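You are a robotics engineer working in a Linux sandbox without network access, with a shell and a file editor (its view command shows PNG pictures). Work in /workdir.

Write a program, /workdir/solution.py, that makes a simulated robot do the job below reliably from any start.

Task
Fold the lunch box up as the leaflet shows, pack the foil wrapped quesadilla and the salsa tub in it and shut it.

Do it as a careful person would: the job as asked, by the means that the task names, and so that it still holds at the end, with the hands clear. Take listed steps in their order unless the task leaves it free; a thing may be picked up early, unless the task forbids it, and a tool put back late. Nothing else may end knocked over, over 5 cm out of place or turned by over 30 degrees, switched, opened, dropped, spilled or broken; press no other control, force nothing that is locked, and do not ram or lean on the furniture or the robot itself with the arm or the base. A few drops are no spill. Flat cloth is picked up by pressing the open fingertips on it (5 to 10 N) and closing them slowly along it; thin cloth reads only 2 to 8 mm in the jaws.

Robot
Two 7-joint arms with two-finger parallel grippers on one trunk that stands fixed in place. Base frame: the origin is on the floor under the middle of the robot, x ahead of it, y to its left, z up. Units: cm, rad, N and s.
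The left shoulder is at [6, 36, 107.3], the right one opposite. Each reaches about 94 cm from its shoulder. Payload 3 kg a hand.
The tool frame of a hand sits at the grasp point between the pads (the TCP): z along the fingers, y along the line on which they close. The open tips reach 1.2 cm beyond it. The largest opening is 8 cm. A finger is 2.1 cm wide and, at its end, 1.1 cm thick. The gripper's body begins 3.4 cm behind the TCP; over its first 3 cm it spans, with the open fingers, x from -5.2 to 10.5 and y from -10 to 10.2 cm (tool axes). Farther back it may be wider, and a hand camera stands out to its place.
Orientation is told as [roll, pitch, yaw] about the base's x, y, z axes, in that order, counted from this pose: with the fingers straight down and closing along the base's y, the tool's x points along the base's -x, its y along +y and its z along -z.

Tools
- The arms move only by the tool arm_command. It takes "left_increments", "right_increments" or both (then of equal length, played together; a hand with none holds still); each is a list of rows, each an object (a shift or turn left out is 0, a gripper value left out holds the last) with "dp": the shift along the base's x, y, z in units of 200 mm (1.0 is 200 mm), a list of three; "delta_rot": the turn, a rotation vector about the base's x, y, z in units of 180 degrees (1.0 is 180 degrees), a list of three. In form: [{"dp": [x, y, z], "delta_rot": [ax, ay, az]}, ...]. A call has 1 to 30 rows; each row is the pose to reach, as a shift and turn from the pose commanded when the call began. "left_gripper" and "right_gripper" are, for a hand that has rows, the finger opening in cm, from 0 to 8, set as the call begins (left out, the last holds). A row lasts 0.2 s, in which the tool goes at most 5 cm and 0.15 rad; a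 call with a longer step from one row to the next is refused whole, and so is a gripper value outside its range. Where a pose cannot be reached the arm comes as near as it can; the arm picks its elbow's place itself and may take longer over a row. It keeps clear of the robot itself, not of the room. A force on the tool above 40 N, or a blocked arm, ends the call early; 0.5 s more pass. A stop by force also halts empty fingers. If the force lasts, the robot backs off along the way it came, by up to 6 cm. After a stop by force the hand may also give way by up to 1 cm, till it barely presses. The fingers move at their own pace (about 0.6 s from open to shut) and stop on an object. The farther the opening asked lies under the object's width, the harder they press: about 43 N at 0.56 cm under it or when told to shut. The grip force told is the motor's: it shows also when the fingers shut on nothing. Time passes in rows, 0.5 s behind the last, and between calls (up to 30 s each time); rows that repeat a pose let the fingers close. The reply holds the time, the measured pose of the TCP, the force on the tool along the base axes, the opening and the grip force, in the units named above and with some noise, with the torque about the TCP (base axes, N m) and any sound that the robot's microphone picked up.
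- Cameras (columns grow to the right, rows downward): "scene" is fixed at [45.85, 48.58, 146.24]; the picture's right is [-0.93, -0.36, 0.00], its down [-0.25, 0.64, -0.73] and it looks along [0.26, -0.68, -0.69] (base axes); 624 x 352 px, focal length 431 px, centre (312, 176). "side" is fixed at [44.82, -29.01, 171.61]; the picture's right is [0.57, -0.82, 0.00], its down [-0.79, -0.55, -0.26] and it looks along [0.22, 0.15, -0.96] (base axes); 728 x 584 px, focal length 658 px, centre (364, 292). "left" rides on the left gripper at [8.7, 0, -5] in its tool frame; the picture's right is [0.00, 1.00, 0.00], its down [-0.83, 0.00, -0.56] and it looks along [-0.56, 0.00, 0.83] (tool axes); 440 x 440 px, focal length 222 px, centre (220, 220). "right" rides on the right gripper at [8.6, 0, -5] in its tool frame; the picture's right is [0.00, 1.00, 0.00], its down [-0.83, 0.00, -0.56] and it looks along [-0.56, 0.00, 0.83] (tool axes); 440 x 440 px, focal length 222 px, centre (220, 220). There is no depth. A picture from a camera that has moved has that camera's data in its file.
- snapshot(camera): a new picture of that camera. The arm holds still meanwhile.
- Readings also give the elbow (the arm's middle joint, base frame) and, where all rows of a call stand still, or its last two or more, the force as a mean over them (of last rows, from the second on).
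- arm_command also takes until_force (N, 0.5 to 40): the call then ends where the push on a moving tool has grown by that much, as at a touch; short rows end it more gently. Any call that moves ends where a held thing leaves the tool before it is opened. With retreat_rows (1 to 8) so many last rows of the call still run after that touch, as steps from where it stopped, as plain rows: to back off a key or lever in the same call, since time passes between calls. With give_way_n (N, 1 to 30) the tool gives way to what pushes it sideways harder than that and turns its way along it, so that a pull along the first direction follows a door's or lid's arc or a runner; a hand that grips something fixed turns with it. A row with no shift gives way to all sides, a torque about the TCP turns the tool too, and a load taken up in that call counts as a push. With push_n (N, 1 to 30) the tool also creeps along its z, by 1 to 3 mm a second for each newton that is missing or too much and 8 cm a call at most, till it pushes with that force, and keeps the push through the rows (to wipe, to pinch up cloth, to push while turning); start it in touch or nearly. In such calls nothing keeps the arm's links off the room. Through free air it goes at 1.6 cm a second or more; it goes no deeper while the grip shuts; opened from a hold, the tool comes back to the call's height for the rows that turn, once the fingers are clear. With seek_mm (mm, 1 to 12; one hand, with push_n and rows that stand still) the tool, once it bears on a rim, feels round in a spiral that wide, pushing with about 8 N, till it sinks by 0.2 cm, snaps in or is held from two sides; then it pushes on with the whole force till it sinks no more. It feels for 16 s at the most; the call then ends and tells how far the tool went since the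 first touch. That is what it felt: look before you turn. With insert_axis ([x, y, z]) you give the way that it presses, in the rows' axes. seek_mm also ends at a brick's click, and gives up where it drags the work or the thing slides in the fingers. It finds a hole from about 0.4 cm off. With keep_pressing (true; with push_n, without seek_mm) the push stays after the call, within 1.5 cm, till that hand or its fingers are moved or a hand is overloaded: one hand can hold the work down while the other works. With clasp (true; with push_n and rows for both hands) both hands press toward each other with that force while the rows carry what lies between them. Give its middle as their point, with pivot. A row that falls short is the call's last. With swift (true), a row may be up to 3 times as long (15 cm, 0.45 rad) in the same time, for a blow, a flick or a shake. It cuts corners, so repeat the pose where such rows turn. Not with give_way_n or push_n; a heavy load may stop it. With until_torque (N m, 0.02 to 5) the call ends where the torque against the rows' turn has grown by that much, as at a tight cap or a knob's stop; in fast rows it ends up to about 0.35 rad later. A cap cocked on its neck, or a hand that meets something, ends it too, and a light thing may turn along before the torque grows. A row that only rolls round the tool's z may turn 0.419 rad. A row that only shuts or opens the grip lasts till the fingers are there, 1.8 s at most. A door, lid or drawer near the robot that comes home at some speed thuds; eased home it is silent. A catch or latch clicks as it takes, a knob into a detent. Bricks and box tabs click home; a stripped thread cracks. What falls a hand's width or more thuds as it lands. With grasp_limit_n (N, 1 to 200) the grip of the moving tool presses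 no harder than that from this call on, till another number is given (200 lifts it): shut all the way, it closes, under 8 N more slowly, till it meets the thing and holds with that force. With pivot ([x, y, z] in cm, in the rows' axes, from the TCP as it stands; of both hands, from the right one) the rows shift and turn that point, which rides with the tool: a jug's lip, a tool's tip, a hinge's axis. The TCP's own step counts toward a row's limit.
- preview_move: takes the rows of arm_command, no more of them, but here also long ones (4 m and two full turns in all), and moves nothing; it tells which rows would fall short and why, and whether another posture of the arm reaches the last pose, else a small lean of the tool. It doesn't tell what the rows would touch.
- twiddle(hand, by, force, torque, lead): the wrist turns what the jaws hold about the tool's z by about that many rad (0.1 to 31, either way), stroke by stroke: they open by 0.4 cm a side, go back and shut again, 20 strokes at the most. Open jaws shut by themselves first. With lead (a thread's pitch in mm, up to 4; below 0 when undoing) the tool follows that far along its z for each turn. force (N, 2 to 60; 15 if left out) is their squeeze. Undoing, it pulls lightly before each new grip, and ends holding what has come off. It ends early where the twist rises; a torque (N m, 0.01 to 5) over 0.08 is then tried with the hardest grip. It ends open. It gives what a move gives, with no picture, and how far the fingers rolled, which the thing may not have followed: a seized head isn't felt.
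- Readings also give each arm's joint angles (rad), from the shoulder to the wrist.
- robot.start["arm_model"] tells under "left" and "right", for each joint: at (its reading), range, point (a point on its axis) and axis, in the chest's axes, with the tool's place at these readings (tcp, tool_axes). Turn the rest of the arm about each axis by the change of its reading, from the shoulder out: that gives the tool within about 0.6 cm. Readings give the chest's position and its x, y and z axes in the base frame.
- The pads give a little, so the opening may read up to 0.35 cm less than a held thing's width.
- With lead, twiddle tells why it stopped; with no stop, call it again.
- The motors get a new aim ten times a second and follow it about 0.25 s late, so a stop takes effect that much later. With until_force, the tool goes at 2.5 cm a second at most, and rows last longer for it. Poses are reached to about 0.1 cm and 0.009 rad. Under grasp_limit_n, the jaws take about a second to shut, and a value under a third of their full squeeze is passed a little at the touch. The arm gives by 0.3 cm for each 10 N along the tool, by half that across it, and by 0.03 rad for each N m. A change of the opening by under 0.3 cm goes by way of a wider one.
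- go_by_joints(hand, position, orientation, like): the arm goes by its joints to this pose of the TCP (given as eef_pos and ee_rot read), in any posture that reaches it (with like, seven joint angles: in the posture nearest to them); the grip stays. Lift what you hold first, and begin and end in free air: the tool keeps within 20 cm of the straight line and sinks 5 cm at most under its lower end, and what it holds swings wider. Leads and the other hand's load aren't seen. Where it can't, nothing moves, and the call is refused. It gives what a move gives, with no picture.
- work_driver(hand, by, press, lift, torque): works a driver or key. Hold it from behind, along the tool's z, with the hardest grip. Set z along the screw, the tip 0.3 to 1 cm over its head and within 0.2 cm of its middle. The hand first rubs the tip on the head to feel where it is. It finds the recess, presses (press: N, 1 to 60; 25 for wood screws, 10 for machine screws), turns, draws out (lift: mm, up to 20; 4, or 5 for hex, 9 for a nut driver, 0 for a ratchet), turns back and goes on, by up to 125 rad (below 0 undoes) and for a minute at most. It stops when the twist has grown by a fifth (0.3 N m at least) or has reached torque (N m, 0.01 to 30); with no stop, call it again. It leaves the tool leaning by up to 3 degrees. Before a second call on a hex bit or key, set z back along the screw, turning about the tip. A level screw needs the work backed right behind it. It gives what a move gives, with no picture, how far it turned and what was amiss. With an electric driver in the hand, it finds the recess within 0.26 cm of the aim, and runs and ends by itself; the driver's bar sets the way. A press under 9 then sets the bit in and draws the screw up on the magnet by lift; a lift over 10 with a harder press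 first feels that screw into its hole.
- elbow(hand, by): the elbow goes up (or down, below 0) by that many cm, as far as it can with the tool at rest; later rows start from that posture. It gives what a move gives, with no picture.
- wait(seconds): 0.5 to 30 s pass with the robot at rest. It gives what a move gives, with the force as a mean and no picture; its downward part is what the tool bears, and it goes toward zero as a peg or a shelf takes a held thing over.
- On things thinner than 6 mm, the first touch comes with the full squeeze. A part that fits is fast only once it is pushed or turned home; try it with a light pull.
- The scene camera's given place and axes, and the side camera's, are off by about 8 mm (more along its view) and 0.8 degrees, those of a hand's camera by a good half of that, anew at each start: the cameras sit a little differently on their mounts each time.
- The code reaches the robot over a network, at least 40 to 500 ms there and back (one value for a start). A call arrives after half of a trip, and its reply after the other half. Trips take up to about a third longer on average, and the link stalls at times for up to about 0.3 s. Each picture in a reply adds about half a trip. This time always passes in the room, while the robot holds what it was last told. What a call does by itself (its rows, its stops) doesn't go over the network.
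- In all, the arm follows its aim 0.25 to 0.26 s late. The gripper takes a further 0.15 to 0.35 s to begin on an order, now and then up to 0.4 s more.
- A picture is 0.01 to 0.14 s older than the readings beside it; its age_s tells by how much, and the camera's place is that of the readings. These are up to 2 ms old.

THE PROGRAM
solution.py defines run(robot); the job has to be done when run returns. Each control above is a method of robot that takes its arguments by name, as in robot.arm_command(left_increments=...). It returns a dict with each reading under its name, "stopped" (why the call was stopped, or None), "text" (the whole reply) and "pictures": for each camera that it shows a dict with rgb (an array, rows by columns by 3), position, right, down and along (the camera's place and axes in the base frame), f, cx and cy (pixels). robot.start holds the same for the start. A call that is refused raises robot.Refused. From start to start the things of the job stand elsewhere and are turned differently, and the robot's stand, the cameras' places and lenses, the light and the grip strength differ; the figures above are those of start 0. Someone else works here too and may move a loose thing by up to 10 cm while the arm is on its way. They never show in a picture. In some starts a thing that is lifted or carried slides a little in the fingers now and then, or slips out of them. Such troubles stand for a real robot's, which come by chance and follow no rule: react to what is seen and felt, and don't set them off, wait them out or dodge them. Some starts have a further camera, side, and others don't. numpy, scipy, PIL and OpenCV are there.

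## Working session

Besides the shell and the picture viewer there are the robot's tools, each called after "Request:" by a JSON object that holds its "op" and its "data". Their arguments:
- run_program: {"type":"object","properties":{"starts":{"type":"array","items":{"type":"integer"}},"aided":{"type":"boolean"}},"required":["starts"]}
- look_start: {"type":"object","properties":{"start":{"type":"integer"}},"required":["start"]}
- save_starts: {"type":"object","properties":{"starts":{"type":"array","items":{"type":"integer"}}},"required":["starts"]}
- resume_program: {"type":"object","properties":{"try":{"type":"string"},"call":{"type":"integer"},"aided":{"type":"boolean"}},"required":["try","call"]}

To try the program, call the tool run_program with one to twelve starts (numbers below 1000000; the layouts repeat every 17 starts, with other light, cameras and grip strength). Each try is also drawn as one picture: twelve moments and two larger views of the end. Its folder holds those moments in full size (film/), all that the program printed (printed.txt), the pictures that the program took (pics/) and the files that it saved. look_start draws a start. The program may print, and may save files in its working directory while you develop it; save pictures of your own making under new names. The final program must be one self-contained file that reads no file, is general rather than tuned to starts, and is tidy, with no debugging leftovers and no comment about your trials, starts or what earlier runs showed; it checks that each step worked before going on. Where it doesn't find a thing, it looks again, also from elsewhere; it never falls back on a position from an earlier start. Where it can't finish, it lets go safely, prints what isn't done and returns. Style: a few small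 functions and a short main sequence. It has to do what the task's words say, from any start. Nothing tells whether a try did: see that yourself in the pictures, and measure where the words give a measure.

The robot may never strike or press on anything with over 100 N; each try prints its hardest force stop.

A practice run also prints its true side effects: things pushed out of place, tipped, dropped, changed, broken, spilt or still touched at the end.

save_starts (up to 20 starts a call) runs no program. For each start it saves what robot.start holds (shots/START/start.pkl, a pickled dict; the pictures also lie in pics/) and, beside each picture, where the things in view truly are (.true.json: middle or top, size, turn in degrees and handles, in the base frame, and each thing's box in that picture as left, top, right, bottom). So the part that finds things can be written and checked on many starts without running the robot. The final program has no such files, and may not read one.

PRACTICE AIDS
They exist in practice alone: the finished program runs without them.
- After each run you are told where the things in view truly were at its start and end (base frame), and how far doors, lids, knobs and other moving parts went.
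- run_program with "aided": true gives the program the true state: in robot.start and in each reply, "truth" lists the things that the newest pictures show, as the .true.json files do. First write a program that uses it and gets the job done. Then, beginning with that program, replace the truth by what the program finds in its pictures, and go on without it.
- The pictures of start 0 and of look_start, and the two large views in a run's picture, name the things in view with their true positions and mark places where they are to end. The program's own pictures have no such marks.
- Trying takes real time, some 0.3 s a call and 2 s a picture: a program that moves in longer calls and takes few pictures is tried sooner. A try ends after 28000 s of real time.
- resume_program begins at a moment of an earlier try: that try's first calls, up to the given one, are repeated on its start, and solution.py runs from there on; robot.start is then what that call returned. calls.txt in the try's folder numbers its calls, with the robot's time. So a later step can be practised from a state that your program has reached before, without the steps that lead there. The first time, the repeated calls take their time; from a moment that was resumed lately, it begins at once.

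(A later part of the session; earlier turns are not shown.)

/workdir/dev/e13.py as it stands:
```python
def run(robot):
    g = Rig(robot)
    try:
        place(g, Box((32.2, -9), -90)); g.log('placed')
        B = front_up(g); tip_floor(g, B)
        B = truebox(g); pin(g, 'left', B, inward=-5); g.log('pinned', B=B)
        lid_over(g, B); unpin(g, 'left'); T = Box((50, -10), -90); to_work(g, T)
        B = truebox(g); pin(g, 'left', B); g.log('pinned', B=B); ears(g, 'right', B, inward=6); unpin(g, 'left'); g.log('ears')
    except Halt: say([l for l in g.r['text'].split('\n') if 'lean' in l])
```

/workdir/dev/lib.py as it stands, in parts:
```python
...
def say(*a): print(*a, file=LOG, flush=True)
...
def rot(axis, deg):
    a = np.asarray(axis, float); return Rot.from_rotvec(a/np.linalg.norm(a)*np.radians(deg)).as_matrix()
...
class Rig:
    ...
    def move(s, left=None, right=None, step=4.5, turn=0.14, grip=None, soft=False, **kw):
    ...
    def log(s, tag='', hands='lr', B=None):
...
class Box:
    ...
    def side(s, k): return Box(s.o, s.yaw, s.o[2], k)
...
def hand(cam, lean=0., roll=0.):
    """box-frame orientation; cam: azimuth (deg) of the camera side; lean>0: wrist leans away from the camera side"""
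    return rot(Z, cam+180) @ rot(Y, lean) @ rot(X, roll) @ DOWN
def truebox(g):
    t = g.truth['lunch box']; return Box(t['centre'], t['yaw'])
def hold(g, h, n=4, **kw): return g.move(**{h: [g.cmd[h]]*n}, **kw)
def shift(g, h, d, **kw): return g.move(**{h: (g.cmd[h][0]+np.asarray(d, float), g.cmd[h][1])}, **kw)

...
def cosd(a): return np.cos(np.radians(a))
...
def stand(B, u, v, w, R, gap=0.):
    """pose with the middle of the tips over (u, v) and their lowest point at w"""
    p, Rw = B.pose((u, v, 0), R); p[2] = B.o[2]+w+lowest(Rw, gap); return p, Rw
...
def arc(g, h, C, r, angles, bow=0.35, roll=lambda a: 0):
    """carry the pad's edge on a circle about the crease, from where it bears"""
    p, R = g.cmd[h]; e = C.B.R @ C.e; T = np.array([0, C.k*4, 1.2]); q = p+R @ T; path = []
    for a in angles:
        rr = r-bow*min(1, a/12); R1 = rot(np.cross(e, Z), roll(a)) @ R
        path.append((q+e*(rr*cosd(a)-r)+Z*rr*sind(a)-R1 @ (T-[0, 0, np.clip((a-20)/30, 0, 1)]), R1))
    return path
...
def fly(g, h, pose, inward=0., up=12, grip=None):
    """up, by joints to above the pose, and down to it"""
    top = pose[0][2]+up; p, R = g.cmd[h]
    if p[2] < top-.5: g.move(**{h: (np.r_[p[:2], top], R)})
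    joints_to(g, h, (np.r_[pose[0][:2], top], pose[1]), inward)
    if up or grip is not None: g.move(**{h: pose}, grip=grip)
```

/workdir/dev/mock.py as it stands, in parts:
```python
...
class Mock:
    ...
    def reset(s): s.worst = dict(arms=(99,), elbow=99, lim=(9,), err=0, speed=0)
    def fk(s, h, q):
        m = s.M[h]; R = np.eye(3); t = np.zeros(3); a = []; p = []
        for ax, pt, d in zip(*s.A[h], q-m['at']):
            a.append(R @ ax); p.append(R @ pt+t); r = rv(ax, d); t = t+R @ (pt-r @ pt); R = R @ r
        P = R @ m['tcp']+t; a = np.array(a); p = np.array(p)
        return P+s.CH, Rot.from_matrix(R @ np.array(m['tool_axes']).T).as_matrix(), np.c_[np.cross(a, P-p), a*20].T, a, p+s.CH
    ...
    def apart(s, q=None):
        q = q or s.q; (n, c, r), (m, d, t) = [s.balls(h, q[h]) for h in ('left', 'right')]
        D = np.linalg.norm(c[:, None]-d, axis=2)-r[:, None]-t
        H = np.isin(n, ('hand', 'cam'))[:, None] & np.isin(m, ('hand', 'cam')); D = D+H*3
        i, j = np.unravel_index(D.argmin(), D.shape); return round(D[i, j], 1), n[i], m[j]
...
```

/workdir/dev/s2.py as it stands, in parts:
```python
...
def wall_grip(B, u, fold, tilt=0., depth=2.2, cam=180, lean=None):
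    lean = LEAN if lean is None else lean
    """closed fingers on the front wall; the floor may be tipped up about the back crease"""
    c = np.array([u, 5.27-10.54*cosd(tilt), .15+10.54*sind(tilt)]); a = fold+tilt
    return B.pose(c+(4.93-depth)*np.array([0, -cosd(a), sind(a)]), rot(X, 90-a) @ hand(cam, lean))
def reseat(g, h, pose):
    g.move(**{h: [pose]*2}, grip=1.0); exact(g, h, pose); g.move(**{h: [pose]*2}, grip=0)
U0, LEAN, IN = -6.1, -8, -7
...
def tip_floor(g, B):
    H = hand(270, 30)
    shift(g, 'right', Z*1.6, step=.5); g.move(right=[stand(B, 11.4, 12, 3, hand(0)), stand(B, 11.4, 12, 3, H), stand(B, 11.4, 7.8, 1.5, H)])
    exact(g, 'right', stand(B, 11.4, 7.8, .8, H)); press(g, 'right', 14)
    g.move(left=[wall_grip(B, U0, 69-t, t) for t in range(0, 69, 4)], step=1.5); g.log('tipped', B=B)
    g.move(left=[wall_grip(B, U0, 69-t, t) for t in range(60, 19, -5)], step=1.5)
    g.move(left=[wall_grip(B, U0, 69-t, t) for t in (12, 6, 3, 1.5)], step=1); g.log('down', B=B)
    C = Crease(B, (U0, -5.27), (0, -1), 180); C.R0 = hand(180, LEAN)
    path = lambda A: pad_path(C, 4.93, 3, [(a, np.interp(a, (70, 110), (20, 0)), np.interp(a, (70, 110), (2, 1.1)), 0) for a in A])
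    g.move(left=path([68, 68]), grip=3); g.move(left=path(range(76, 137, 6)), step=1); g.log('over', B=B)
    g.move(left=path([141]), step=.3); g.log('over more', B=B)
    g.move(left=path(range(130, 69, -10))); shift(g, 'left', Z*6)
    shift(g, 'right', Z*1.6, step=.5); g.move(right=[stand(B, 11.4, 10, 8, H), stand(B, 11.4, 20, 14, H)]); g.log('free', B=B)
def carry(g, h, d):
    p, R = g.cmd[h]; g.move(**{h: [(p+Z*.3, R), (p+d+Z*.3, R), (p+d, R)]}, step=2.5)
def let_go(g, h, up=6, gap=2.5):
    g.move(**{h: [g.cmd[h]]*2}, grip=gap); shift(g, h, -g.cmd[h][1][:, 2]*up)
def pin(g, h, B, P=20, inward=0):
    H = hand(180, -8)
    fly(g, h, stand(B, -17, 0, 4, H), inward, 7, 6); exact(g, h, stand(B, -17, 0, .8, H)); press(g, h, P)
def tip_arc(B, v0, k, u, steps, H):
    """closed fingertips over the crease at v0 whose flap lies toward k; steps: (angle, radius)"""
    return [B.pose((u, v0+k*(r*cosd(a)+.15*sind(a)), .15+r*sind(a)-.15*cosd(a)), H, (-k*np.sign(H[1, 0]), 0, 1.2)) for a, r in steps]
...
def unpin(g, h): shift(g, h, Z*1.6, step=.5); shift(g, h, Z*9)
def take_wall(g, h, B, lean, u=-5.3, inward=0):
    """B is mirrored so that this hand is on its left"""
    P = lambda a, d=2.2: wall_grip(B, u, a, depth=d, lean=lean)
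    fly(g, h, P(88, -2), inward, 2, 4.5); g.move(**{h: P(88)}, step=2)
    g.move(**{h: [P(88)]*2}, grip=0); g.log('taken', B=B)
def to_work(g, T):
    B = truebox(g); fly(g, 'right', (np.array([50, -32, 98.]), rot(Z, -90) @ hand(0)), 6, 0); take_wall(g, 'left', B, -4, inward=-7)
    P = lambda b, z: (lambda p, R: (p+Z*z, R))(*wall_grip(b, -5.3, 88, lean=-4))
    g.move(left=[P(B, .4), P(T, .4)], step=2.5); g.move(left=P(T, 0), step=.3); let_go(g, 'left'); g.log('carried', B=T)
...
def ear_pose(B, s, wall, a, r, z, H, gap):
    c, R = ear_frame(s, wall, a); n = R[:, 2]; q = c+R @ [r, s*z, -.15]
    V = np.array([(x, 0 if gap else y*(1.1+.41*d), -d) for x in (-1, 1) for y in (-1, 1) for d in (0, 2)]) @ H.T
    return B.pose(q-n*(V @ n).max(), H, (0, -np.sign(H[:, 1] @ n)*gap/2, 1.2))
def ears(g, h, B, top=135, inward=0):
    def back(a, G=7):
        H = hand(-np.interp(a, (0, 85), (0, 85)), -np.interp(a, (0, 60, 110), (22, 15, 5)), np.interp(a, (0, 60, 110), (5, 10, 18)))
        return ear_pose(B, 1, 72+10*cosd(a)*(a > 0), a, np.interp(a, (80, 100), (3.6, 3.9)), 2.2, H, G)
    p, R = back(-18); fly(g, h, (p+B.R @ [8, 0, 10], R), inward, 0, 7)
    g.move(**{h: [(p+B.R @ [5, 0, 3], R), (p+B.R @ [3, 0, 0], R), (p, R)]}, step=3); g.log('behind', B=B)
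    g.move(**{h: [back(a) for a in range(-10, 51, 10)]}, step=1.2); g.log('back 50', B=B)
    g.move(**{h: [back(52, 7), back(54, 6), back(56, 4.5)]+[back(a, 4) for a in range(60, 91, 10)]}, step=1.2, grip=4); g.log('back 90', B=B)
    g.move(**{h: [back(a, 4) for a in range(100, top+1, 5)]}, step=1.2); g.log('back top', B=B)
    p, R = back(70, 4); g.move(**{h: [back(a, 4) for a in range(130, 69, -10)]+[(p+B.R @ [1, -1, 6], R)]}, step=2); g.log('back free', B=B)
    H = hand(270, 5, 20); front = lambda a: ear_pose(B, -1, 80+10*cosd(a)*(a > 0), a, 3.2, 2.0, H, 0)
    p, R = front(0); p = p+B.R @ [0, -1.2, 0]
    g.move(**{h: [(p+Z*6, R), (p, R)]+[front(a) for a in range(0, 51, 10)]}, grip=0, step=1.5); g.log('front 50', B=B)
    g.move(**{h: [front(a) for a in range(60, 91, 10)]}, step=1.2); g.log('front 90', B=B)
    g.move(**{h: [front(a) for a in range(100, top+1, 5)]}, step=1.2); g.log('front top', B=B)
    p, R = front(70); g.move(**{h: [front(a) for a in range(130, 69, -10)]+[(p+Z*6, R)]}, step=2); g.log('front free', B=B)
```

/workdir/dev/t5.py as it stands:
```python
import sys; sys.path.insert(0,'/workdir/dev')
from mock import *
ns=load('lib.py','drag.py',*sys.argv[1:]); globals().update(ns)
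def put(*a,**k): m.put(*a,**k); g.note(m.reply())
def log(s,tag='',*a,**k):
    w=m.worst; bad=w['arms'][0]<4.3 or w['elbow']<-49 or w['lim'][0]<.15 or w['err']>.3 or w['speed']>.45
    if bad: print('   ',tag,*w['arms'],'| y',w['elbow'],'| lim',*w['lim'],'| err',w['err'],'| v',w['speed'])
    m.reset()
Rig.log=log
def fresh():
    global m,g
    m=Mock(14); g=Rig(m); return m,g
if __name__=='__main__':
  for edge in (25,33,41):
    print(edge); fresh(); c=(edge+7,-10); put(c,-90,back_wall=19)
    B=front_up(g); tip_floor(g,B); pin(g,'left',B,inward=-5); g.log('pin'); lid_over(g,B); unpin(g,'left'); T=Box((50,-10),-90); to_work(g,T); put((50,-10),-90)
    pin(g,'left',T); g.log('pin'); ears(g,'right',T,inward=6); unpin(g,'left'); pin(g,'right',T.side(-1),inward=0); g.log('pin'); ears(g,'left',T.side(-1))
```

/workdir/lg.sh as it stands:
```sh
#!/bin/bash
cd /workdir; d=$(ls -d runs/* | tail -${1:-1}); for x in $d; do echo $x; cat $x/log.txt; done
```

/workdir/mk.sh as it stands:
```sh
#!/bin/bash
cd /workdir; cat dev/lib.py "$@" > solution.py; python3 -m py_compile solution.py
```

```bash
cd /workdir; ./lg.sh
```

```text
runs/053_start14
[0] placed: l[36.68 0.20 81.15] F[0.3 -0.2 -1.3] g0.00 r[35.33 -20.35 81.20] F[1.3 0.0 0.0] g0.00 |  @31.2,-9.6,-92
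[12] held: l[-6.30 -6.55 1.08] F[-0.8 -0.2 0.3] g7.00 r[6.11 5.91 1.56] F[-0.7 0.5 26.3] g7.97 e[0.01 0.06 0.89] 0.2d ql[0.2 0.7 0.8 2.5 -1.9 0.6 1.0] |  @31.8,-9.8,-93
[13] up: l[-6.29 -4.02 4.58] F[-0.6 -5.1 0.5] g7.05 e[-0.02 -0.37 -0.01] 0.4d r[6.14 5.56 1.57] F[0.2 1.8 25.6] g7.97 e[0.04 0.21 0.90] 0.9d ql[0.1 0.6 0.8 2.5 -1.7 0.5 0.8] | FW=56 RBE=1 RLW=1 ROW=1 @32.1,-9.7,-94
[16] gripped: l[-6.17 -6.48 4.10] F[4.9 7.0 7.9] g0.31 e[0.10 0.26 0.32] 1.5d r[6.08 5.49 1.55] F[-1.3 1.3 27.5] g7.97 e[-0.02 0.14 0.88] 0.2d ql[0.1 0.5 0.9 2.5 -1.8 0.5 0.9] | FW=68 RBE=1 RLW=1 ROW=1 @31.9,-9.7,-93
[25] tipped: l[-6.29 -0.47 13.65] F[-3.0 -4.7 3.8] g0.26 e[-0.03 -0.39 0.07] 1.1d r[11.41 8.58 1.73] F[0.3 0.6 12.4] g8.01 e[-0.15 0.38 0.21] 1.0d | BW=63 FW=7 LID=1 RBE=1 RLW=1 ROW=1 @34.8,-9.6,-93 tilt64
[27] down: l[-6.19 -6.76 4.12] F[0.1 -0.2 3.0] g0.26 r[11.41 8.57 1.73] F[0.8 -0.2 13.3] g8.00 e[-0.15 0.37 0.21] 1.1d ql[0.2 0.5 0.9 2.5 -1.8 0.6 1.0] | FW=68 LOW=1 LID=1 RBE=1 RLW=1 ROW=1 @31.8,-9.6,-92
[29] over: l[-6.49 -1.46 4.06] F[-8.1 -7.7 3.3] g3.07 e[-0.22 -0.34 -0.05] 0.8d r[11.53 8.84 1.76] F[4.9 5.5 11.5] g7.93 e[-0.03 0.64 0.24] 1.3d | BW=11 FW=79 LOW=1 LID=1? RBE=1 RLW=1 ROW=2 @33.4,-9.3,-99 tilt11
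[30] over more: l[-6.43 -1.38 3.88] F[-10.3 -10.3 3.0] g3.14 e[-0.17 -0.49 0.01] 0.9d r[11.54 8.85 1.77] F[5.6 6.1 11.1] g7.93 e[-0.02 0.65 0.25] 1.3d | BW=10 FW=82 LOW=1 LID=1? RBE=1 RLW=1 ROW=2 @33.5,-9.4,-99 tilt10
[34] free: l[-6.19 -5.59 10.51] F[0.6 0.1 -0.8] g2.94 e[0.08 -0.18 0.03] 0.3d r[11.56 20.43 15.48] F[-0.7 -0.0 -0.3] g7.98 e[0.16 -0.17 -0.01] 0.3d | BW=12 FW=38 LOW=1 RBE=1 RLW=1 ROW=1? @32.9,-9.3,-99
[42] pinned: l[-17.29 -0.17 1.58] F[-0.9 -1.2 20.5] g5.92 e[-0.08 -0.12 0.69] 0.3d r[9.43 20.54 15.46] F[-1.0 -0.3 -1.0] g7.98 e[0.13 -0.16 -0.03] 0.3d | BW=12? FW=38 RBE=1? RLW=1 ROW=1? @32.9,-9.3,-99
[46] lid 55: l[-17.29 -0.18 1.58] F[-1.2 -0.6 20.4] g5.92 e[-0.08 -0.13 0.69] 0.4d r[3.28 18.04 14.36] F[-0.5 0.5 0.0] g0.00 e[-0.22 0.03 -0.05] 0.2d | BW=46 FW=38? LOW=1 LID=8 RBE=1? RLW=1 ROW=1? TF=2 @32.9,-9.3,-99 tilt1
[47] lid 70: l[-17.29 -0.18 1.58] F[-0.9 -0.5 19.6] g5.92 e[-0.08 -0.13 0.69] 0.4d r[3.41 12.75 17.53] F[-0.2 0.8 0.1] g0.00 | BW=63 FW=38? LID=10 RBE=1? RLW=1 ROW=1? TF=2 @32.9,-9.3,-99
[48] lid 140: l[-17.29 -0.18 1.58] F[-0.7 -1.6 21.8] g5.92 e[-0.08 -0.13 0.69] 0.4d r[3.56 -2.52 8.78] F[0.4 1.1 1.8] g0.00 | BW=135 FW=38 LID=8 RBE=1? RLW=1 ROW=1? TF=1 @32.9,-9.3,-99
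[49] lid 147: l[-17.29 -0.18 1.58] F[-0.2 -0.7 21.0] g5.92 e[-0.08 -0.13 0.69] 0.4d r[3.55 -3.15 7.90] F[1.5 0.6 2.1] g0.00 e[0.05 0.09 0.13] 0.1d | BW=138 FW=38 LBE=-3 LID=13 RBE=1? RLW=1 ROW=1? TF=1 @32.9,-9.3,-99
[50] lid free: l[-17.28 -0.17 1.58] F[-0.7 -0.5 20.6] g5.92 e[-0.07 -0.13 0.69] 0.4d r[3.62 16.49 21.48] F[-0.2 0.2 1.3] g0.00 e[0.12 0.01 -0.24] 0.1d | BW=71 FW=38? LBE=-1 LID=1 RBE=1? RLW=1 ROW=1? TF=1 @32.9,-9.3,-99
[58] taken: l[-5.46 -5.42 3.87] F[0.8 -0.1 0.9] g0.03 e[-0.08 -0.01 -0.20] 0.3d r[19.72 20.56 23.99] F[0.5 0.1 0.3] g0.00 | BW=70 FW=31 LBE=-1 LID=1 RBE=-1 RLW=1? TF=1? @32.9,-9.3,-99
[62] carried: l[-5.75 -5.44 10.33] F[0.4 0.7 -0.7] g2.51 e[0.05 0.18 0.27] 0.2d r[22.00 0.05 23.97] F[0.9 1.2 0.2] g0.00 | BW=61 FW=32 RLW=1 TF=1 @35.6,-9.5,-97 tilt60
[71] pinned: l[-17.15 0.24 1.58] F[-0.5 -0.2 19.5] g6.01 e[0.11 0.41 0.59] 0.5d r[20.58 17.02 24.00] F[0.1 0.5 -0.3] g0.00 | BW=61 FW=32 RLW=1 TF=1? @33.8,-9.2,-102
[74] behind: l[-17.23 0.21 1.56] F[-2.7 -1.0 20.2] g6.01 e[0.02 0.38 0.57] 0.5d r[12.17 4.75 3.21] F[9.9 1.0 4.9] g7.00 e[0.48 0.27 0.20] 1.4d | BW=72 FW=32? LBE=-1 LOW=3 LWT=1 RLW=-22 ROW=-1 TF=1? @34.3,-9.0,-101 tilt3
[75] back 50: l[-17.31 0.22 1.59] F[-2.8 -2.0 21.3] g6.01 e[-0.05 0.39 0.60] 0.8d r[8.60 0.48 4.67] F[7.7 0.3 4.2] g7.01 e[0.32 -0.18 0.16] 1.0d qr[0.0 0.3 0.6 2.6 2.5 0.0 -2.5] | BW=72 FW=32? LBE=-1 LOW=3 LWT=1 RBE=29 RLW=28 ROW=-1 TF=1? @34.5,-9.0,-100 tilt4
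[76] back 90: l[-17.30 0.22 1.59] F[-4.0 -1.7 20.8] g6.01 e[-0.04 0.39 0.60] 0.7d r[6.54 1.93 5.04] F[0.5 -0.3 -0.3] g4.03 qr[0.2 0.3 0.5 2.5 2.5 -0.1 -1.9] | BW=63 FW=32? LIW=1 LOW=2 LWT=1 LID=1 RBE=80 RLW=12 ROW=-1 TF=1? @34.5,-9.0,-100 tilt4
[77] back top: l[-17.30 0.22 1.59] F[-3.0 -2.1 20.6] g6.01 e[-0.04 0.39 0.60] 0.7d r[4.34 2.91 5.44] F[1.3 -0.7 0.2] g4.01 qr[-0.2 0.5 0.8 2.4 2.4 -0.2 -1.9] | BW=53 FW=32 RBE=143 RLW=12 TF=1? @34.5,-9.0,-100
[78] back free: l[-17.29 0.22 1.59] F[-3.9 -0.2 19.3] g6.01 e[-0.03 0.39 0.60] 0.6d r[8.85 0.71 10.66] F[0.0 1.4 -0.7] g4.01 qr[-0.7 0.3 1.4 2.7 2.2 -0.2 -1.8] | BW=53 FW=32? RBE=73 RLW=12 TF=1? @34.5,-9.0,-100
[79] front 50: l[-17.29 0.22 1.59] F[-3.1 -1.6 20.0] g6.01 e[-0.03 0.39 0.60] 0.6d r[11.94 -4.13 3.41] F[-1.1 0.1 -0.2] g0.00 qr[-0.5 0.5 1.0 2.7 2.2 -0.1 -1.7] | BW=53? FW=32 RBE=73 RFE=-1 RLW=12? TF=1? @34.5,-9.0,-100
[80] front 90: l[-17.29 0.22 1.59] F[-2.4 -2.2 20.1] g6.01 e[-0.03 0.39 0.60] 0.5d r[9.69 -2.32 3.81] F[0.1 1.4 -0.2] g0.00 qr[-0.5 0.6 1.0 2.6 2.2 -0.2 -1.7] | BW=53 FW=32 RBE=73 RFE=-1 RLW=12? TF=1? @34.5,-9.0,-100
[81] front top: l[-17.29 0.23 1.59] F[-1.9 -2.1 20.1] g6.01 e[-0.03 0.40 0.60] 0.5d r[7.13 -2.67 4.23] F[-0.2 -0.1 -0.2] g0.00 qr[-0.4 0.6 1.0 2.6 2.2 -0.2 -1.6] | BW=53 FW=32 RBE=73 RFE=-1 RLW=12? TF=1? @34.5,-9.0,-100
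[82] front free: l[-17.29 0.23 1.59] F[-2.0 -1.4 19.5] g6.01 e[-0.03 0.40 0.60] 0.5d r[11.06 -2.96 9.64] F[-0.1 0.4 0.6] g0.00 qr[-0.9 0.6 1.4 2.7 2.3 -0.4 -1.8] | BW=53? FW=32? RBE=73 RFE=-1 RLW=12 TF=1? @34.5,-9.0,-100
[84] ears: l[37.64 7.64 85.50] F[0.9 0.1 0.2] g6.01 r[31.35 -20.12 83.62] F[0.2 -0.5 -0.7] g0.00 qr[-0.9 0.6 1.4 2.7 2.3 -0.4 -1.8] | BW=53? FW=32? RBE=73 RFE=-1 RLW=12 TF=1? @34.5,-9.0,-100
```

```bash
cd /workdir
python3 - <<'E'
s=open('dev/s2.py').read()
i=s.index("    g.move(left=[wall_grip(B, U0, 69-t, t) for t in (12, 6, 3, 1.5)]"); j=s.index("def carry")
s=s[:i]+"""    shift(g, 'right', Z*1.6, step=.5); g.move(right=[stand(B, 11.4, 10, 8, H), stand(B, 11.4, 20, 14, H)])
    g.move(left=[wall_grip(B, U0, a, t) for a, t in ((65, 5), (80, 2.5), (88, 2))]); reseat(g, 'left', wall_grip(B, U0, 90)); g.log('seated', B=B)
    g.move(left=[wall_grip(B, U0, a) for a in (95, 100, 105, 110, 114, 118)], step=1.5); g.log('swung', B=B)
    g.move(left=[wall_grip(B, U0, a) for a in range(112, 71, -8)]); let_go(g, 'left')
"""+s[j:]
s=s.replace("""    fly(g, h, P(88, -2), inward, 2, 4.5); g.move(**{h: P(88)}, step=2)
    g.move(**{h: [P(88)]*2}, grip=0); g.log('taken', B=B)""","""    d = B.R @ [0, -1.2, 0]; Q = lambda depth: (P(88, depth)[0]+d, P(88)[1])
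    fly(g, h, Q(-1), inward, 2, 6); g.move(**{h: Q(2.2)}, step=2)
    g.move(**{h: [P(88)]*2}, grip=3); g.move(**{h: [P(88)]*2}, grip=0); g.log('taken', B=B)""")
open('dev/s2.py','w').write(s)
open('dev/e14.py','w').write('''def run(robot):
    g = Rig(robot)
    try:
        unpin(g, 'left'); T = Box((50, -10), -90); to_work(g, T)
        B = truebox(g); pin(g, 'left', B); g.log('pinned', B=B); ears(g, 'right', B, top=125, inward=6); unpin(g, 'left'); g.log('ears')
    except Halt: say([l for l in g.r['text'].split('\\n') if 'lean' in l])
''')
E
./mk.sh dev/drag.py dev/s2.py dev/e14.py; tail -1 runs/052_start14/calls.txt
```

```text
61 110.8 s arm_command
```

Request:
{"op": "resume_program", "data": {"try": "052_start14", "call": 61, "aided": true}}

```text
start 14: the program ran to its end; ended at 173 s after 35 calls; force stops 0; side effects: none; picture: runs/054_start14/film.png
truly, at the start (base frame, cm): lunch box middle [46.8, -7.0, 74.1], turned -74.0 degrees; foil wrapped quesadilla middle [40.9, -37.6, 74.8], turned -6.0 degrees; lunch box inside top [47.2, -6.9, 74.3], turned -74.0 degrees; salsa tub middle [51.3, -33.1, 75.0], turned -116.0 degrees; lunch box left wall top middle [43.0, 6.3, 74.1], turned to 0.0 degrees (shut 90.0, open 0.0); lunch box left outer wall middle [43.8, 3.5, 74.1], turned to -0.0 degrees (shut 90.0, open 0.0); lunch box left inner wall middle [42.2, 9.0, 74.1], turned to 0.0 degrees (shut 90.0, open 0.0); lunch box left front ear middle [36.6, 0.8, 74.1], turned to -0.0 degrees (shut 90.0, open 0.0); lunch box right inner wall middle [51.4, -22.9, 74.1], turned to 0.0 degrees (shut 90.0, open 0.0); lunch box left back ear middle [51.3, 5.0, 74.1], turned to 0.0 degrees (shut 90.0, open 0.0); lunch box right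 wall top middle [50.7, -20.2, 74.1], turned to 0.0 degrees (shut 90.0, open 0.0); lunch box right front ear middle [42.3, -19.0, 74.1], turned to -0.0 degrees (shut 90.0, open 0.0); lunch box front wall middle [39.4, -9.1, 74.1], turned to 0.0 degrees (shut 90.0, open 0.0); green lid middle [41.8, 21.2, 75.2], turned 90.0 degrees; lunch box right outer wall middle [49.9, -17.4, 74.1], turned to -0.0 degrees (shut 90.0, open 0.0); lunch box back wall middle [54.3, -4.8, 74.1], turned to -0.0 degrees (shut 90.0, open 0.0)
truly, at the end (base frame, cm): lunch box middle [52.2, -9.7, 74.2], turned -87.0 degrees; foil wrapped quesadilla middle [40.9, -37.6, 74.8], turned -6.0 degrees; lunch box inside top [52.6, -9.7, 74.3], turned -87.0 degrees; salsa tub middle [51.3, -33.1, 75.0], turned -116.0 degrees; lunch box right front ear middle [45.7, -20.3, 75.7], turned to -1.5 degrees (shut 90.0, open 0.0); lunch box right outer wall middle [52.8, -20.6, 74.2], turned to 0.2 degrees (shut 90.0, open 0.0); lunch box right wall top middle [53.0, -23.5, 74.2], turned to 0.4 degrees (shut 90.0, open 0.0); lunch box left inner wall middle [51.4, 6.9, 74.2], turned to 0.0 degrees (shut 90.0, open 0.0); lunch box left wall top middle [51.5, 4.1, 74.1], turned to 0.0 degrees (shut 90.0, open 0.0); lunch box right back ear middle [57.2, -18.5, 77.2], turned to 61.3 degrees (shut 90.0, open 0.0); lunch box right inner wall middle [53.1, -26.3, 74.2], turned to -0.0 degrees (shut 90.0, open 0.0); lunch box left lid wing middle [61.5, -0.2, 83.4], turned to 0.1 degrees (shut 90.0, open 0.0); lunch box left outer wall middle [51.7, 1.2, 74.2], turned to -0.0 degrees (shut 90.0, open 0.0); lunch box left back ear middle [58.1, 0.9, 76.3], turned to -1.4 degrees (shut 90.0, open 0.0); lunch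 box front wall middle [45.2, -10.1, 75.9], turned to 42.8 degrees (shut 90.0, open 0.0); lunch box left front ear middle [44.7, 0.2, 75.8], turned to 0.1 degrees (shut 90.0, open 0.0)
truly, parts that move: lunch box left wall top turns from 90 (shut) to 0 (open) degrees: 0 at the start, -0.2 to 0.4 on the way, 0 at the end; lunch box left outer wall turns from 90 (shut) to 0 (open) degrees: -0 at the start, -0.3 to 2.6 on the way, -0 at the end; lunch box left inner wall turns from 90 (shut) to 0 (open) degrees: 0 at the start, 0 to 0.5 on the way, 0 at the end; lunch box left front ear turns from 90 (shut) to 0 (open) degrees: -0 at the start, -0 to 0.1 on the way, 0.1 at the end; lunch box right inner wall turns from 90 (shut) to 0 (open) degrees: 0 at the start, 0 to 0 on the way, -0 at the end; lunch box left back ear turns from 90 (shut) to 0 (open) degrees: 0 at the start, -3.6 to 0.2 on the way, -1.4 at the end; lunch box right wall top turns from 90 (shut) to 0 (open) degrees: 0 at the start, 0 to 0.5 on the way, 0.4 at the end; lunch box right front ear turns from 90 (shut) to 0 (open) degrees: -0 at the start, -3.7 to 0.1 on the way, -1.5 at the end
```

```bash
cd /workdir; ./lg.sh
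```

```text
runs/054_start14
[9] taken: l[-5.26 -5.12 4.55] F[0.1 2.1 10.4] g0.25 e[0.12 0.29 0.48] 0.6d r[22.04 19.30 24.03] F[-0.3 0.2 0.2] g0.00 | BW=69 FW=87 LBE=-1 LID=1 RBE=-1 RLW=1? TF=1? @31.9,-9.3,-92
[13] carried: l[-5.84 -5.53 9.95] F[-0.4 -0.3 -0.1] g2.44 r[22.00 0.05 24.02] F[0.5 -0.7 -0.4] g0.00 | BW=68 FW=58 LBE=-1 RBE=-1? RLW=1? TF=1 @51.0,-10.0,-92
[22] pinned: l[-17.15 0.05 1.60] F[0.8 -0.9 17.0] g6.06 e[0.08 0.26 0.66] 0.2d r[22.02 -0.23 24.04] F[-0.2 0.9 -0.2] g0.00 | BW=68 FW=58 LBE=-1 RBE=-1? RLW=1 TF=1? @51.0,-10.0,-91
[25] behind: l[-17.28 0.05 1.58] F[-1.2 -0.3 16.9] g6.06 e[-0.05 0.26 0.64] 0.4d r[12.17 4.68 3.23] F[9.9 1.4 4.4] g6.98 e[0.48 0.20 0.22] 1.5d | BW=69 FW=58? LBE=-1 LOW=3 RBE=-1 RLW=1 TF=1? @51.1,-9.9,-91 tilt3
[26] back 50: l[-17.29 0.04 1.58] F[-2.4 -0.9 17.4] g6.06 e[-0.06 0.25 0.64] 0.2d r[8.34 0.76 4.49] F[0.6 0.2 0.2] g6.99 | BW=78 FW=58? LBE=-2 LOW=1 RBE=46 RLW=1 TF=1? @51.1,-9.8,-91 tilt1
[27] back 90: l[-17.28 0.04 1.58] F[-1.8 -1.7 17.0] g6.06 e[-0.05 0.25 0.64] 0.2d r[6.62 2.13 5.04] F[0.9 0.2 0.5] g4.02 e[-0.02 0.15 -0.01] 0.3d | BW=68 FW=58? LBE=-2 RBE=86 RLW=1 TF=1? @51.0,-9.9,-91
[28] back top: l[-17.28 0.04 1.58] F[-3.0 -1.6 15.9] g6.06 e[-0.05 0.25 0.64] 0.2d r[4.89 2.61 5.44] F[0.6 -0.3 -0.1] g3.99 | BW=65 FW=58? LBE=-2 LOW=1 RBE=120 RLW=1 TF=1? @51.0,-9.8,-91 tilt1
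[29] back free: l[-17.28 0.04 1.58] F[-2.1 -0.8 17.2] g6.06 e[-0.05 0.25 0.64] 0.2d r[8.95 0.77 10.55] F[0.1 0.2 0.2] g3.99 | BW=65? FW=58? LBE=-2 RBE=61 RLW=1 TF=1? @51.0,-9.9,-91
[30] front 50: l[-17.27 0.13 1.58] F[-0.6 0.9 16.6] g6.01 e[-0.04 0.34 0.64] 0.3d r[11.93 -4.05 3.32] F[0.4 0.4 -0.5] g0.01 | BW=65? FW=39 LBE=-2 RBE=61 RFE=-4 RLW=1? TF=1? @52.4,-9.7,-87
[31] front 90: l[-17.26 0.12 1.58] F[-1.1 0.6 16.9] g6.01 e[-0.03 0.33 0.64] 0.3d r[9.75 -2.42 3.81] F[-0.3 0.2 -0.3] g0.01 | BW=65? FW=43 LBE=-2 RBE=61 RFE=-2 RLW=1? TF=1? @52.4,-9.7,-87
[32] front top: l[-17.26 0.12 1.58] F[-1.7 1.2 17.2] g6.01 e[-0.03 0.33 0.64] 0.2d r[7.76 -2.37 4.09] F[-0.5 -0.0 -0.1] g0.01 | BW=64 FW=43 LBE=-2 RBE=61 RFE=-2 RLW=1? TF=1? @52.4,-9.7,-87
[33] front free: l[-17.26 0.12 1.58] F[-1.6 1.2 16.3] g6.01 e[-0.03 0.33 0.64] 0.2d r[11.10 -2.93 9.78] F[-0.2 -0.0 -0.1] g0.01 e[-0.01 0.06 0.24] 0.1d | BW=64? FW=43 LBE=-2 RBE=61 RFE=-2 RLW=1? TF=1? @52.4,-9.7,-87
[35] ears: l[51.68 7.33 85.40] F[0.0 0.1 -1.2] g6.06 e[0.29 0.10 -0.14] 0.2d r[47.73 -21.02 83.74] F[0.2 -0.5 0.7] g0.01 e[0.11 -0.02 0.20] 0.1d | BW=64? FW=43 LBE=-1 RBE=61 RFE=-2 RLW=1? TF=1? @52.2,-9.7,-87
```

```bash
cd /workdir; python3 - <<'E'
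s=open('dev/s2.py').read()
s=s.replace("-np.interp(a, (0, 60, 110), (22, 15, 5))","-np.interp(a, (0, 60, 110), (29, 17, 5))").replace("np.interp(a, (80, 100), (3.6, 3.9)), 2.2, H, G)","np.interp(a, (0, 40, 80, 100), (4.1, 3.6, 3.6, 3.9)), 2.2, H, G)")
s=s.replace("ear_pose(B, -1, 80+10*cosd(a)*(a > 0)","ear_pose(B, -1, 76+10*cosd(a)*(a > 0)")
s+='''
def front_over(g, h, B, a0=50):
    H = hand(270, -10); arc = lambda A: tip_arc(B, -5.27, -1, 3, [(a, np.interp(a, (60, 90), (3.4, 3.8))) for a in A], H)
    p, R = arc([60])[0]; p = p+B.R @ [0, -1.8, 0]; fly(g, h, (p, R), 3, 5, 0)
    g.move(**{h: arc(range(60, 133, 6))}, step=1.2); g.log('over', B=B)
    g.move(**{h: arc([138])}, step=.3); g.log('over more', B=B)
    g.move(**{h: arc(range(130, 69, -10))+[(p+Z*5, R)]}, step=2); g.log('over free', B=B)
'''
open('dev/s2.py','w').write(s)
open('dev/e14.py','w').write('''def run(robot):
    g = Rig(robot)
    try:
        B = truebox(g); g.cmd['left'] = (g.cmd['left'][0]-Z*.6, g.cmd['left'][1]); hold(g, 'left'); front_over(g, 'right', B)
        ears(g, 'right', B, top=140, inward=6); unpin(g, 'left'); g.log('ears')
        shift(g, 'left', [0, 10, 8]); B = truebox(g).side(-1); pin(g, 'right', B); ears(g, 'left', B, top=140); unpin(g, 'right'); g.log('ears')
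    except Halt: say([l for l in g.r['text'].split('\\n') if 'lean' in l])
''')
E
./mk.sh dev/drag.py dev/s2.py dev/e14.py
```

```text
(no output)
```

Request:
{"op": "resume_program", "data": {"try": "054_start14", "call": 83, "aided": true}}

```text
start 14: the program ran to its end; ended at 159 s after 7 calls; force stops 0; side effects: lunch left inner is still touched; picture: runs/055_start14/film.png
truly, at the start (base frame, cm): lunch box middle [46.8, -7.0, 74.1], turned -74.0 degrees; foil wrapped quesadilla middle [40.9, -37.6, 74.8], turned -6.0 degrees; lunch box inside top [47.2, -6.9, 74.3], turned -74.0 degrees; salsa tub middle [51.3, -33.1, 75.0], turned -116.0 degrees; lunch box left wall top middle [43.0, 6.3, 74.1], turned to 0.0 degrees (shut 90.0, open 0.0); lunch box left outer wall middle [43.8, 3.5, 74.1], turned to -0.0 degrees (shut 90.0, open 0.0); lunch box left inner wall middle [42.2, 9.0, 74.1], turned to 0.0 degrees (shut 90.0, open 0.0); lunch box left front ear middle [36.6, 0.8, 74.1], turned to -0.0 degrees (shut 90.0, open 0.0); lunch box right inner wall middle [51.4, -22.9, 74.1], turned to 0.0 degrees (shut 90.0, open 0.0); lunch box left back ear middle [51.3, 5.0, 74.1], turned to 0.0 degrees (shut 90.0, open 0.0); lunch box right wall top middle [50.7, -20.2, 74.1], turned to 0.0 degrees (shut 90.0, open 0.0); lunch box right front ear middle [42.3, -19.0, 74.1], turned to -0.0 degrees (shut 90.0, open 0.0); lunch box front wall middle [39.4, -9.1, 74.1], turned to 0.0 degrees (shut 90.0, open 0.0); green lid middle [41.8, 21.2, 75.2], turned 90.0 degrees; lunch box right outer wall middle [49.9, -17.4, 74.1], turned to -0.0 degrees (shut 90.0, open 0.0); lunch box back wall middle [54.3, -4.8, 74.1], turned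 to -0.0 degrees (shut 90.0, open 0.0)
truly, at the end (base frame, cm): lunch box middle [51.2, -9.9, 74.2], turned -91.0 degrees; foil wrapped quesadilla middle [40.9, -37.6, 74.8], turned -6.0 degrees; lunch box inside top [51.6, -9.9, 74.3], turned -91.0 degrees; salsa tub middle [51.3, -33.1, 75.0], turned -116.0 degrees; lunch box left inner wall middle [51.5, 6.7, 74.1], turned to 0.2 degrees (shut 90.0, open 0.0); lunch box left wall top middle [51.4, 3.9, 74.1], turned to -0.2 degrees (shut 90.0, open 0.0); lunch box left outer wall middle [51.4, 1.0, 74.2], turned to -0.0 degrees (shut 90.0, open 0.0); lunch box front wall middle [45.0, -9.8, 76.5], turned to 68.9 degrees (shut 90.0, open 0.0); lunch box left back ear middle [57.5, 0.2, 76.4], turned to -1.0 degrees (shut 90.0, open 0.0); lunch box left front ear middle [45.2, 0.4, 76.4], turned to 0.0 degrees (shut 90.0, open 0.0); lunch box right front ear middle [44.9, -20.1, 76.4], turned to 0.0 degrees (shut 90.0, open 0.0); red lid middle [50.6, 21.2, 75.2], turned 90.0 degrees; lunch box left lid wing middle [60.4, -1.0, 83.7], turned to 0.1 degrees (shut 90.0, open 0.0); lunch box right outer wall middle [51.0, -20.8, 74.2], turned to 0.0 degrees (shut 90.0, open 0.0); green lid middle [41.8, 21.2, 75.2], turned 90.0 degrees; lunch box right wall top middle [51.0, -23.7, 74.2], turned to 0.4 degrees (shut 90.0, open 0.0)
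truly, parts that move: lunch box left wall top turns from 90 (shut) to 0 (open) degrees: 0 at the start, -0.2 to 0 on the way, -0.2 at the end; lunch box left outer wall turns from 90 (shut) to 0 (open) degrees: -0 at the start, -0.1 to 0.2 on the way, -0 at the end; lunch box left inner wall turns from 90 (shut) to 0 (open) degrees: 0 at the start, 0 to 0.2 on the way, 0.2 at the end; lunch box left front ear turns from 90 (shut) to 0 (open) degrees: -0 at the start, -0 to -0 on the way, 0 at the end; lunch box right inner wall turns from 90 (shut) to 0 (open) degrees: 0 at the start, 0 to 0 on the way, 0 at the end; lunch box left back ear turns from 90 (shut) to 0 (open) degrees: 0 at the start, -1 to 0 on the way, -1 at the end; lunch box right wall top turns from 90 (shut) to 0 (open) degrees: 0 at the start, 0 to 0.4 on the way, 0.4 at the end; lunch box right front ear turns from 90 (shut) to 0 (open) degrees: -0 at the start, -0 to 0.1 on the way, 0 at the end
```

```bash
cd /workdir; ./lg.sh | sed -E 's/ (l|r)\[-17[^|r]*//' 
```

```text
runs/055_start14
[4] over:r[3.08 -3.98 4.18] F[0.8 -2.9 1.7] g0.00 | BW=68 FW=128 LBE=-1 RBE=-1 RLW=1? @51.2,-9.9,-91
[5] over more:r[3.06 -3.67 3.93] F[0.1 -2.2 3.2] g0.00 e[0.06 0.07 0.12] 0.1d | BW=68 FW=134 LBE=-1 RBE=-1 RLW=1? @51.2,-9.9,-91
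[6] over free:r[2.88 -10.07 8.92] F[0.3 -0.6 -1.1] g0.00 e[-0.12 0.03 -0.11] 0.1d | BW=68? FW=69 LBE=-1 RBE=-1? RLW=1? @51.2,-9.9,-91
   NOTE right hand out of reach, approached as far as the arm can: row 1 (row 1: the arm would meet the other arm; short by 4.0 cm and 0.0 rad)
   short by [ 0.03  0.1  -3.99] q [ 1.11  0.17 -0.51  2.74 -0.19  0.12  0.84]
[7] HALT: l[51.68 7.21 75.60] F[1.2 -1.2 16.9] g6.03 e[0.04 0.04 0.60] 0.5d r[40.74 -12.55 82.90] F[-0.3 -0.4 -0.3] g0.00 | BW=68? FW=69 LBE=-1 RBE=-1? RLW=1? @51.2,-9.9,-91
[]
```

```bash
cd /workdir; cat > dev/t8.py <<'E'
import sys; sys.path.insert(0,'/workdir/dev')
import t5
from t5 import *
for inw in (-4,0,3):
    m,g=fresh(); T=Box((51,-10),-90); put((51,-10),-90); print(inw)
    fly(g, 'right', (np.array([50, -32, 98.]), rot(Z, -90) @ hand(0)), 6, 0); m.reset()
    pin(g,'left',T); g.log('pin'); front_over(g,'right',T,inw); print(m.q, m.apart()); ears(g,'right',T,inward=6)
E
sed -i 's/def front_over(g, h, B, a0=50)/def front_over(g, h, B, inward=-2)/; s/fly(g, h, (p, R), 3, 5, 0)/fly(g, h, (p, R), inward, 5, 0)/' dev/s2.py; python3 dev/t8.py s2.py
```

```text
-4
{'left': array([ 0.52,  0.6 ,  0.06,  2.25,  0.37,  0.23, -1.35]), 'right': array([-0.02,  0.18,  0.48,  2.69, -0.85,  0.21,  1.28])} (np.float64(6.7), 'l6', 'hand')
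0
{'left': array([ 0.52,  0.6 ,  0.06,  2.25,  0.37,  0.23, -1.35]), 'right': array([ 0.62,  0.15, -0.1 ,  2.72, -0.53,  0.14,  1.05])} (np.float64(6.7), 'l6', 'hand')
3
{'left': array([ 0.52,  0.6 ,  0.06,  2.25,  0.37,  0.23, -1.35]), 'right': array([ 1.19,  0.17, -0.58,  2.75, -0.09,  0.11,  0.72])} (np.float64(6.7), 'l6', 'hand')
```

```bash
cd /workdir; python3 -c "
from PIL import Image
im=Image.open('runs/055_start14/film.png'); w,h=im.size; im.crop((0,600,w,h)).save('/tmp/a.png')"; cat > /tmp/t.py <<'E'
import sys; sys.path.insert(0,'/workdir/dev')
from mock import *
np.set_printoptions(precision=1,suppress=True)
m=Mock(14); q={'left': np.array([ 0.52,  0.6 ,  0.06,  2.25,  0.37,  0.23, -1.35]), 'right': np.array([1.11 , 0.17, -0.51 , 2.74 ,-0.19 , 0.12 , 0.84])}
for h in q: P,R,_,a,p=m.fk(h,q[h]); print(h,P,'\n',np.c_[p,a])
print(m.apart(q))
E
python3 /tmp/t.py
```

```text
left [51.2  7.4 74.1] 
 [[  6.   36.  107.3   0.    0.   -1. ]
 [  6.   36.  107.3   0.5   0.9   0. ]
 [ 21.5  27.1 133.4  -0.5   0.3  -0.8]
 [ 27.2  23.3 128.7   0.5   0.8  -0. ]
 [ 42.5  12.1  94.4  -0.2   0.2   1. ]
 [ 42.5  12.1  94.4   0.2   1.   -0.1]
 [ 51.1   8.8  84.   -0.    0.1   1. ]]
right [ 40.9 -12.9  82.8] 
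 [[  6.  -36.  107.3   0.    0.    1. ]
 [  6.  -36.  107.3  -0.9   0.4   0. ]
 [  8.4 -31.2 138.5   0.1   0.2   1. ]
 [ 15.2 -26.6 137.2  -0.6   0.8  -0.1]
 [ 31.3 -19.  102.2   0.3   0.1  -1. ]
 [ 31.3 -19.  102.2  -0.7   0.7  -0.1]
 [ 39.2 -12.8  92.7   0.2  -0.   -1. ]]
(np.float64(6.7), 'l6', 'hand')
```

View /tmp/a.png

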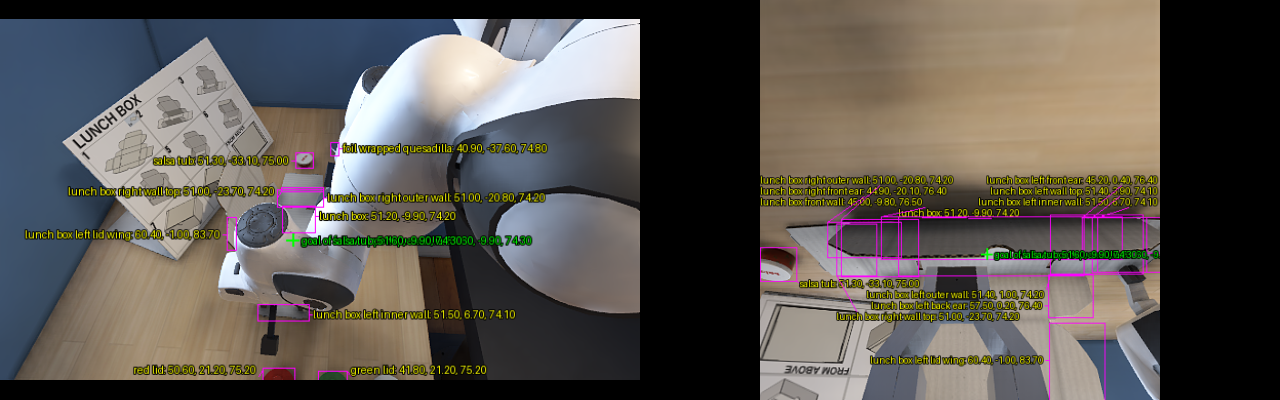

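```bash
cd /workdir; sed -i 's/tip_arc(B, -5.27, -1, 3, /tip_arc(B, -5.27, -1, 6, /; s/+\[(p+Z\*5, R)\]}, step=2); g.log(.over free/+[(p+B.R @ [3, 0, 5], R), (p+B.R @ [10, 0, 9], R)]}, step=2); g.log('"'"'over free/; s/def front_over(g, h, B, inward=-2)/def front_over(g, h, B, inward=-3)/' dev/s2.py; grep -n "over free" dev/s2.py; sed -i 's/arc(\[138\])/arc([141])/' dev/s2.py; ./mk.sh dev/drag.py dev/s2.py dev/e14.py
```

```text
102:    g.move(**{h: arc(range(130, 69, -10))+[(p+B.R @ [3, 0, 5], R), (p+B.R @ [10, 0, 9], R)]}, step=2); g.log('over free', B=B)
```

Request:
{"op": "resume_program", "data": {"try": "054_start14", "call": 83, "aided": true}}

```text
start 14: the program ran to its end; ended at 234 s after 41 calls; force stops 0; side effects: none; picture: runs/056_start14/film.png
truly, at the start (base frame, cm): lunch box middle [46.8, -7.0, 74.1], turned -74.0 degrees; foil wrapped quesadilla middle [40.9, -37.6, 74.8], turned -6.0 degrees; lunch box inside top [47.2, -6.9, 74.3], turned -74.0 degrees; salsa tub middle [51.3, -33.1, 75.0], turned -116.0 degrees; lunch box left wall top middle [43.0, 6.3, 74.1], turned to 0.0 degrees (shut 90.0, open 0.0); lunch box left outer wall middle [43.8, 3.5, 74.1], turned to -0.0 degrees (shut 90.0, open 0.0); lunch box left inner wall middle [42.2, 9.0, 74.1], turned to 0.0 degrees (shut 90.0, open 0.0); lunch box left front ear middle [36.6, 0.8, 74.1], turned to -0.0 degrees (shut 90.0, open 0.0); lunch box right inner wall middle [51.4, -22.9, 74.1], turned to 0.0 degrees (shut 90.0, open 0.0); lunch box left back ear middle [51.3, 5.0, 74.1], turned to 0.0 degrees (shut 90.0, open 0.0); lunch box right wall top middle [50.7, -20.2, 74.1], turned to 0.0 degrees (shut 90.0, open 0.0); lunch box right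 front ear middle [42.3, -19.0, 74.1], turned to -0.0 degrees (shut 90.0, open 0.0); lunch box front wall middle [39.4, -9.1, 74.1], turned to 0.0 degrees (shut 90.0, open 0.0); green lid middle [41.8, 21.2, 75.2], turned 90.0 degrees; lunch box right outer wall middle [49.9, -17.4, 74.1], turned to -0.0 degrees (shut 90.0, open 0.0); lunch box back wall middle [54.3, -4.8, 74.1], turned to -0.0 degrees (shut 90.0, open 0.0)
truly, at the end (base frame, cm): lunch box middle [54.6, -9.9, 74.1], turned -90.0 degrees; lunch box inside top [55.0, -9.8, 74.3], turned -90.0 degrees; salsa tub middle [51.3, -33.1, 75.0], turned -116.0 degrees; lunch box left front ear middle [49.3, -1.4, 77.4], turned to 77.2 degrees (shut 90.0, open 0.0); lunch box left outer wall middle [54.5, 1.0, 74.2], turned to 0.7 degrees (shut 90.0, open 0.0); lunch box left wall top middle [54.5, 3.9, 74.2], turned to 0.1 degrees (shut 90.0, open 0.0); lunch box right inner wall middle [54.8, -26.5, 74.1], turned to 0.0 degrees (shut 90.0, open 0.0); lunch box right wall top middle [54.7, -23.6, 74.2], turned to -0.1 degrees (shut 90.0, open 0.0); lunch box left back ear middle [59.1, -1.0, 77.3], turned to 69.2 degrees (shut 90.0, open 0.0); lunch box left inner wall middle [54.5, 6.8, 74.3], turned to 0.0 degrees (shut 90.0, open 0.0); lunch box right outer wall middle [54.7, -20.8, 74.2], turned to 0.0 degrees (shut 90.0, open 0.0); lunch box right lid wing middle [64.8, -18.8, 83.2], turned to 1.0 degrees (shut 90.0, open 0.0); lunch box right back ear middle [61.2, -20.1, 76.2], turned to -1.2 degrees (shut 90.0, open 0.0); lunch box right front ear middle [47.8, -20.2, 75.9], turned to -0.1 degrees (shut 90.0, open 0.0); lunch box front wall middle [47.7, -9.9, 76.0], turned to 47.2 degrees (shut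 90.0, open 0.0); lunch box left lid wing middle [64.7, -0.7, 83.2], turned to 0.6 degrees (shut 90.0, open 0.0)
truly, parts that move: lunch box left wall top turns from 90 (shut) to 0 (open) degrees: 0 at the start, -0.2 to 0.1 on the way, 0.1 at the end; lunch box left outer wall turns from 90 (shut) to 0 (open) degrees: -0 at the start, -0.5 to 1.2 on the way, 0.7 at the end; lunch box left inner wall turns from 90 (shut) to 0 (open) degrees: 0 at the start, 0 to 0.3 on the way, 0 at the end; lunch box left front ear turns from 90 (shut) to 0 (open) degrees: -0 at the start, -0 to 152.4 on the way, 77.2 at the end; lunch box right inner wall turns from 90 (shut) to 0 (open) degrees: 0 at the start, -0.1 to 1.7 on the way, 0 at the end; lunch box left back ear turns from 90 (shut) to 0 (open) degrees: 0 at the start, -1 to 136.4 on the way, 69.2 at the end; lunch box right wall top turns from 90 (shut) to 0 (open) degrees: 0 at the start, -0.3 to 0.8 on the way, -0.1 at the end; lunch box right front ear turns from 90 (shut) to 0 (open) degrees: -0 at the start, -0.1 to 9.4 on the way, -0.1 at the end
```

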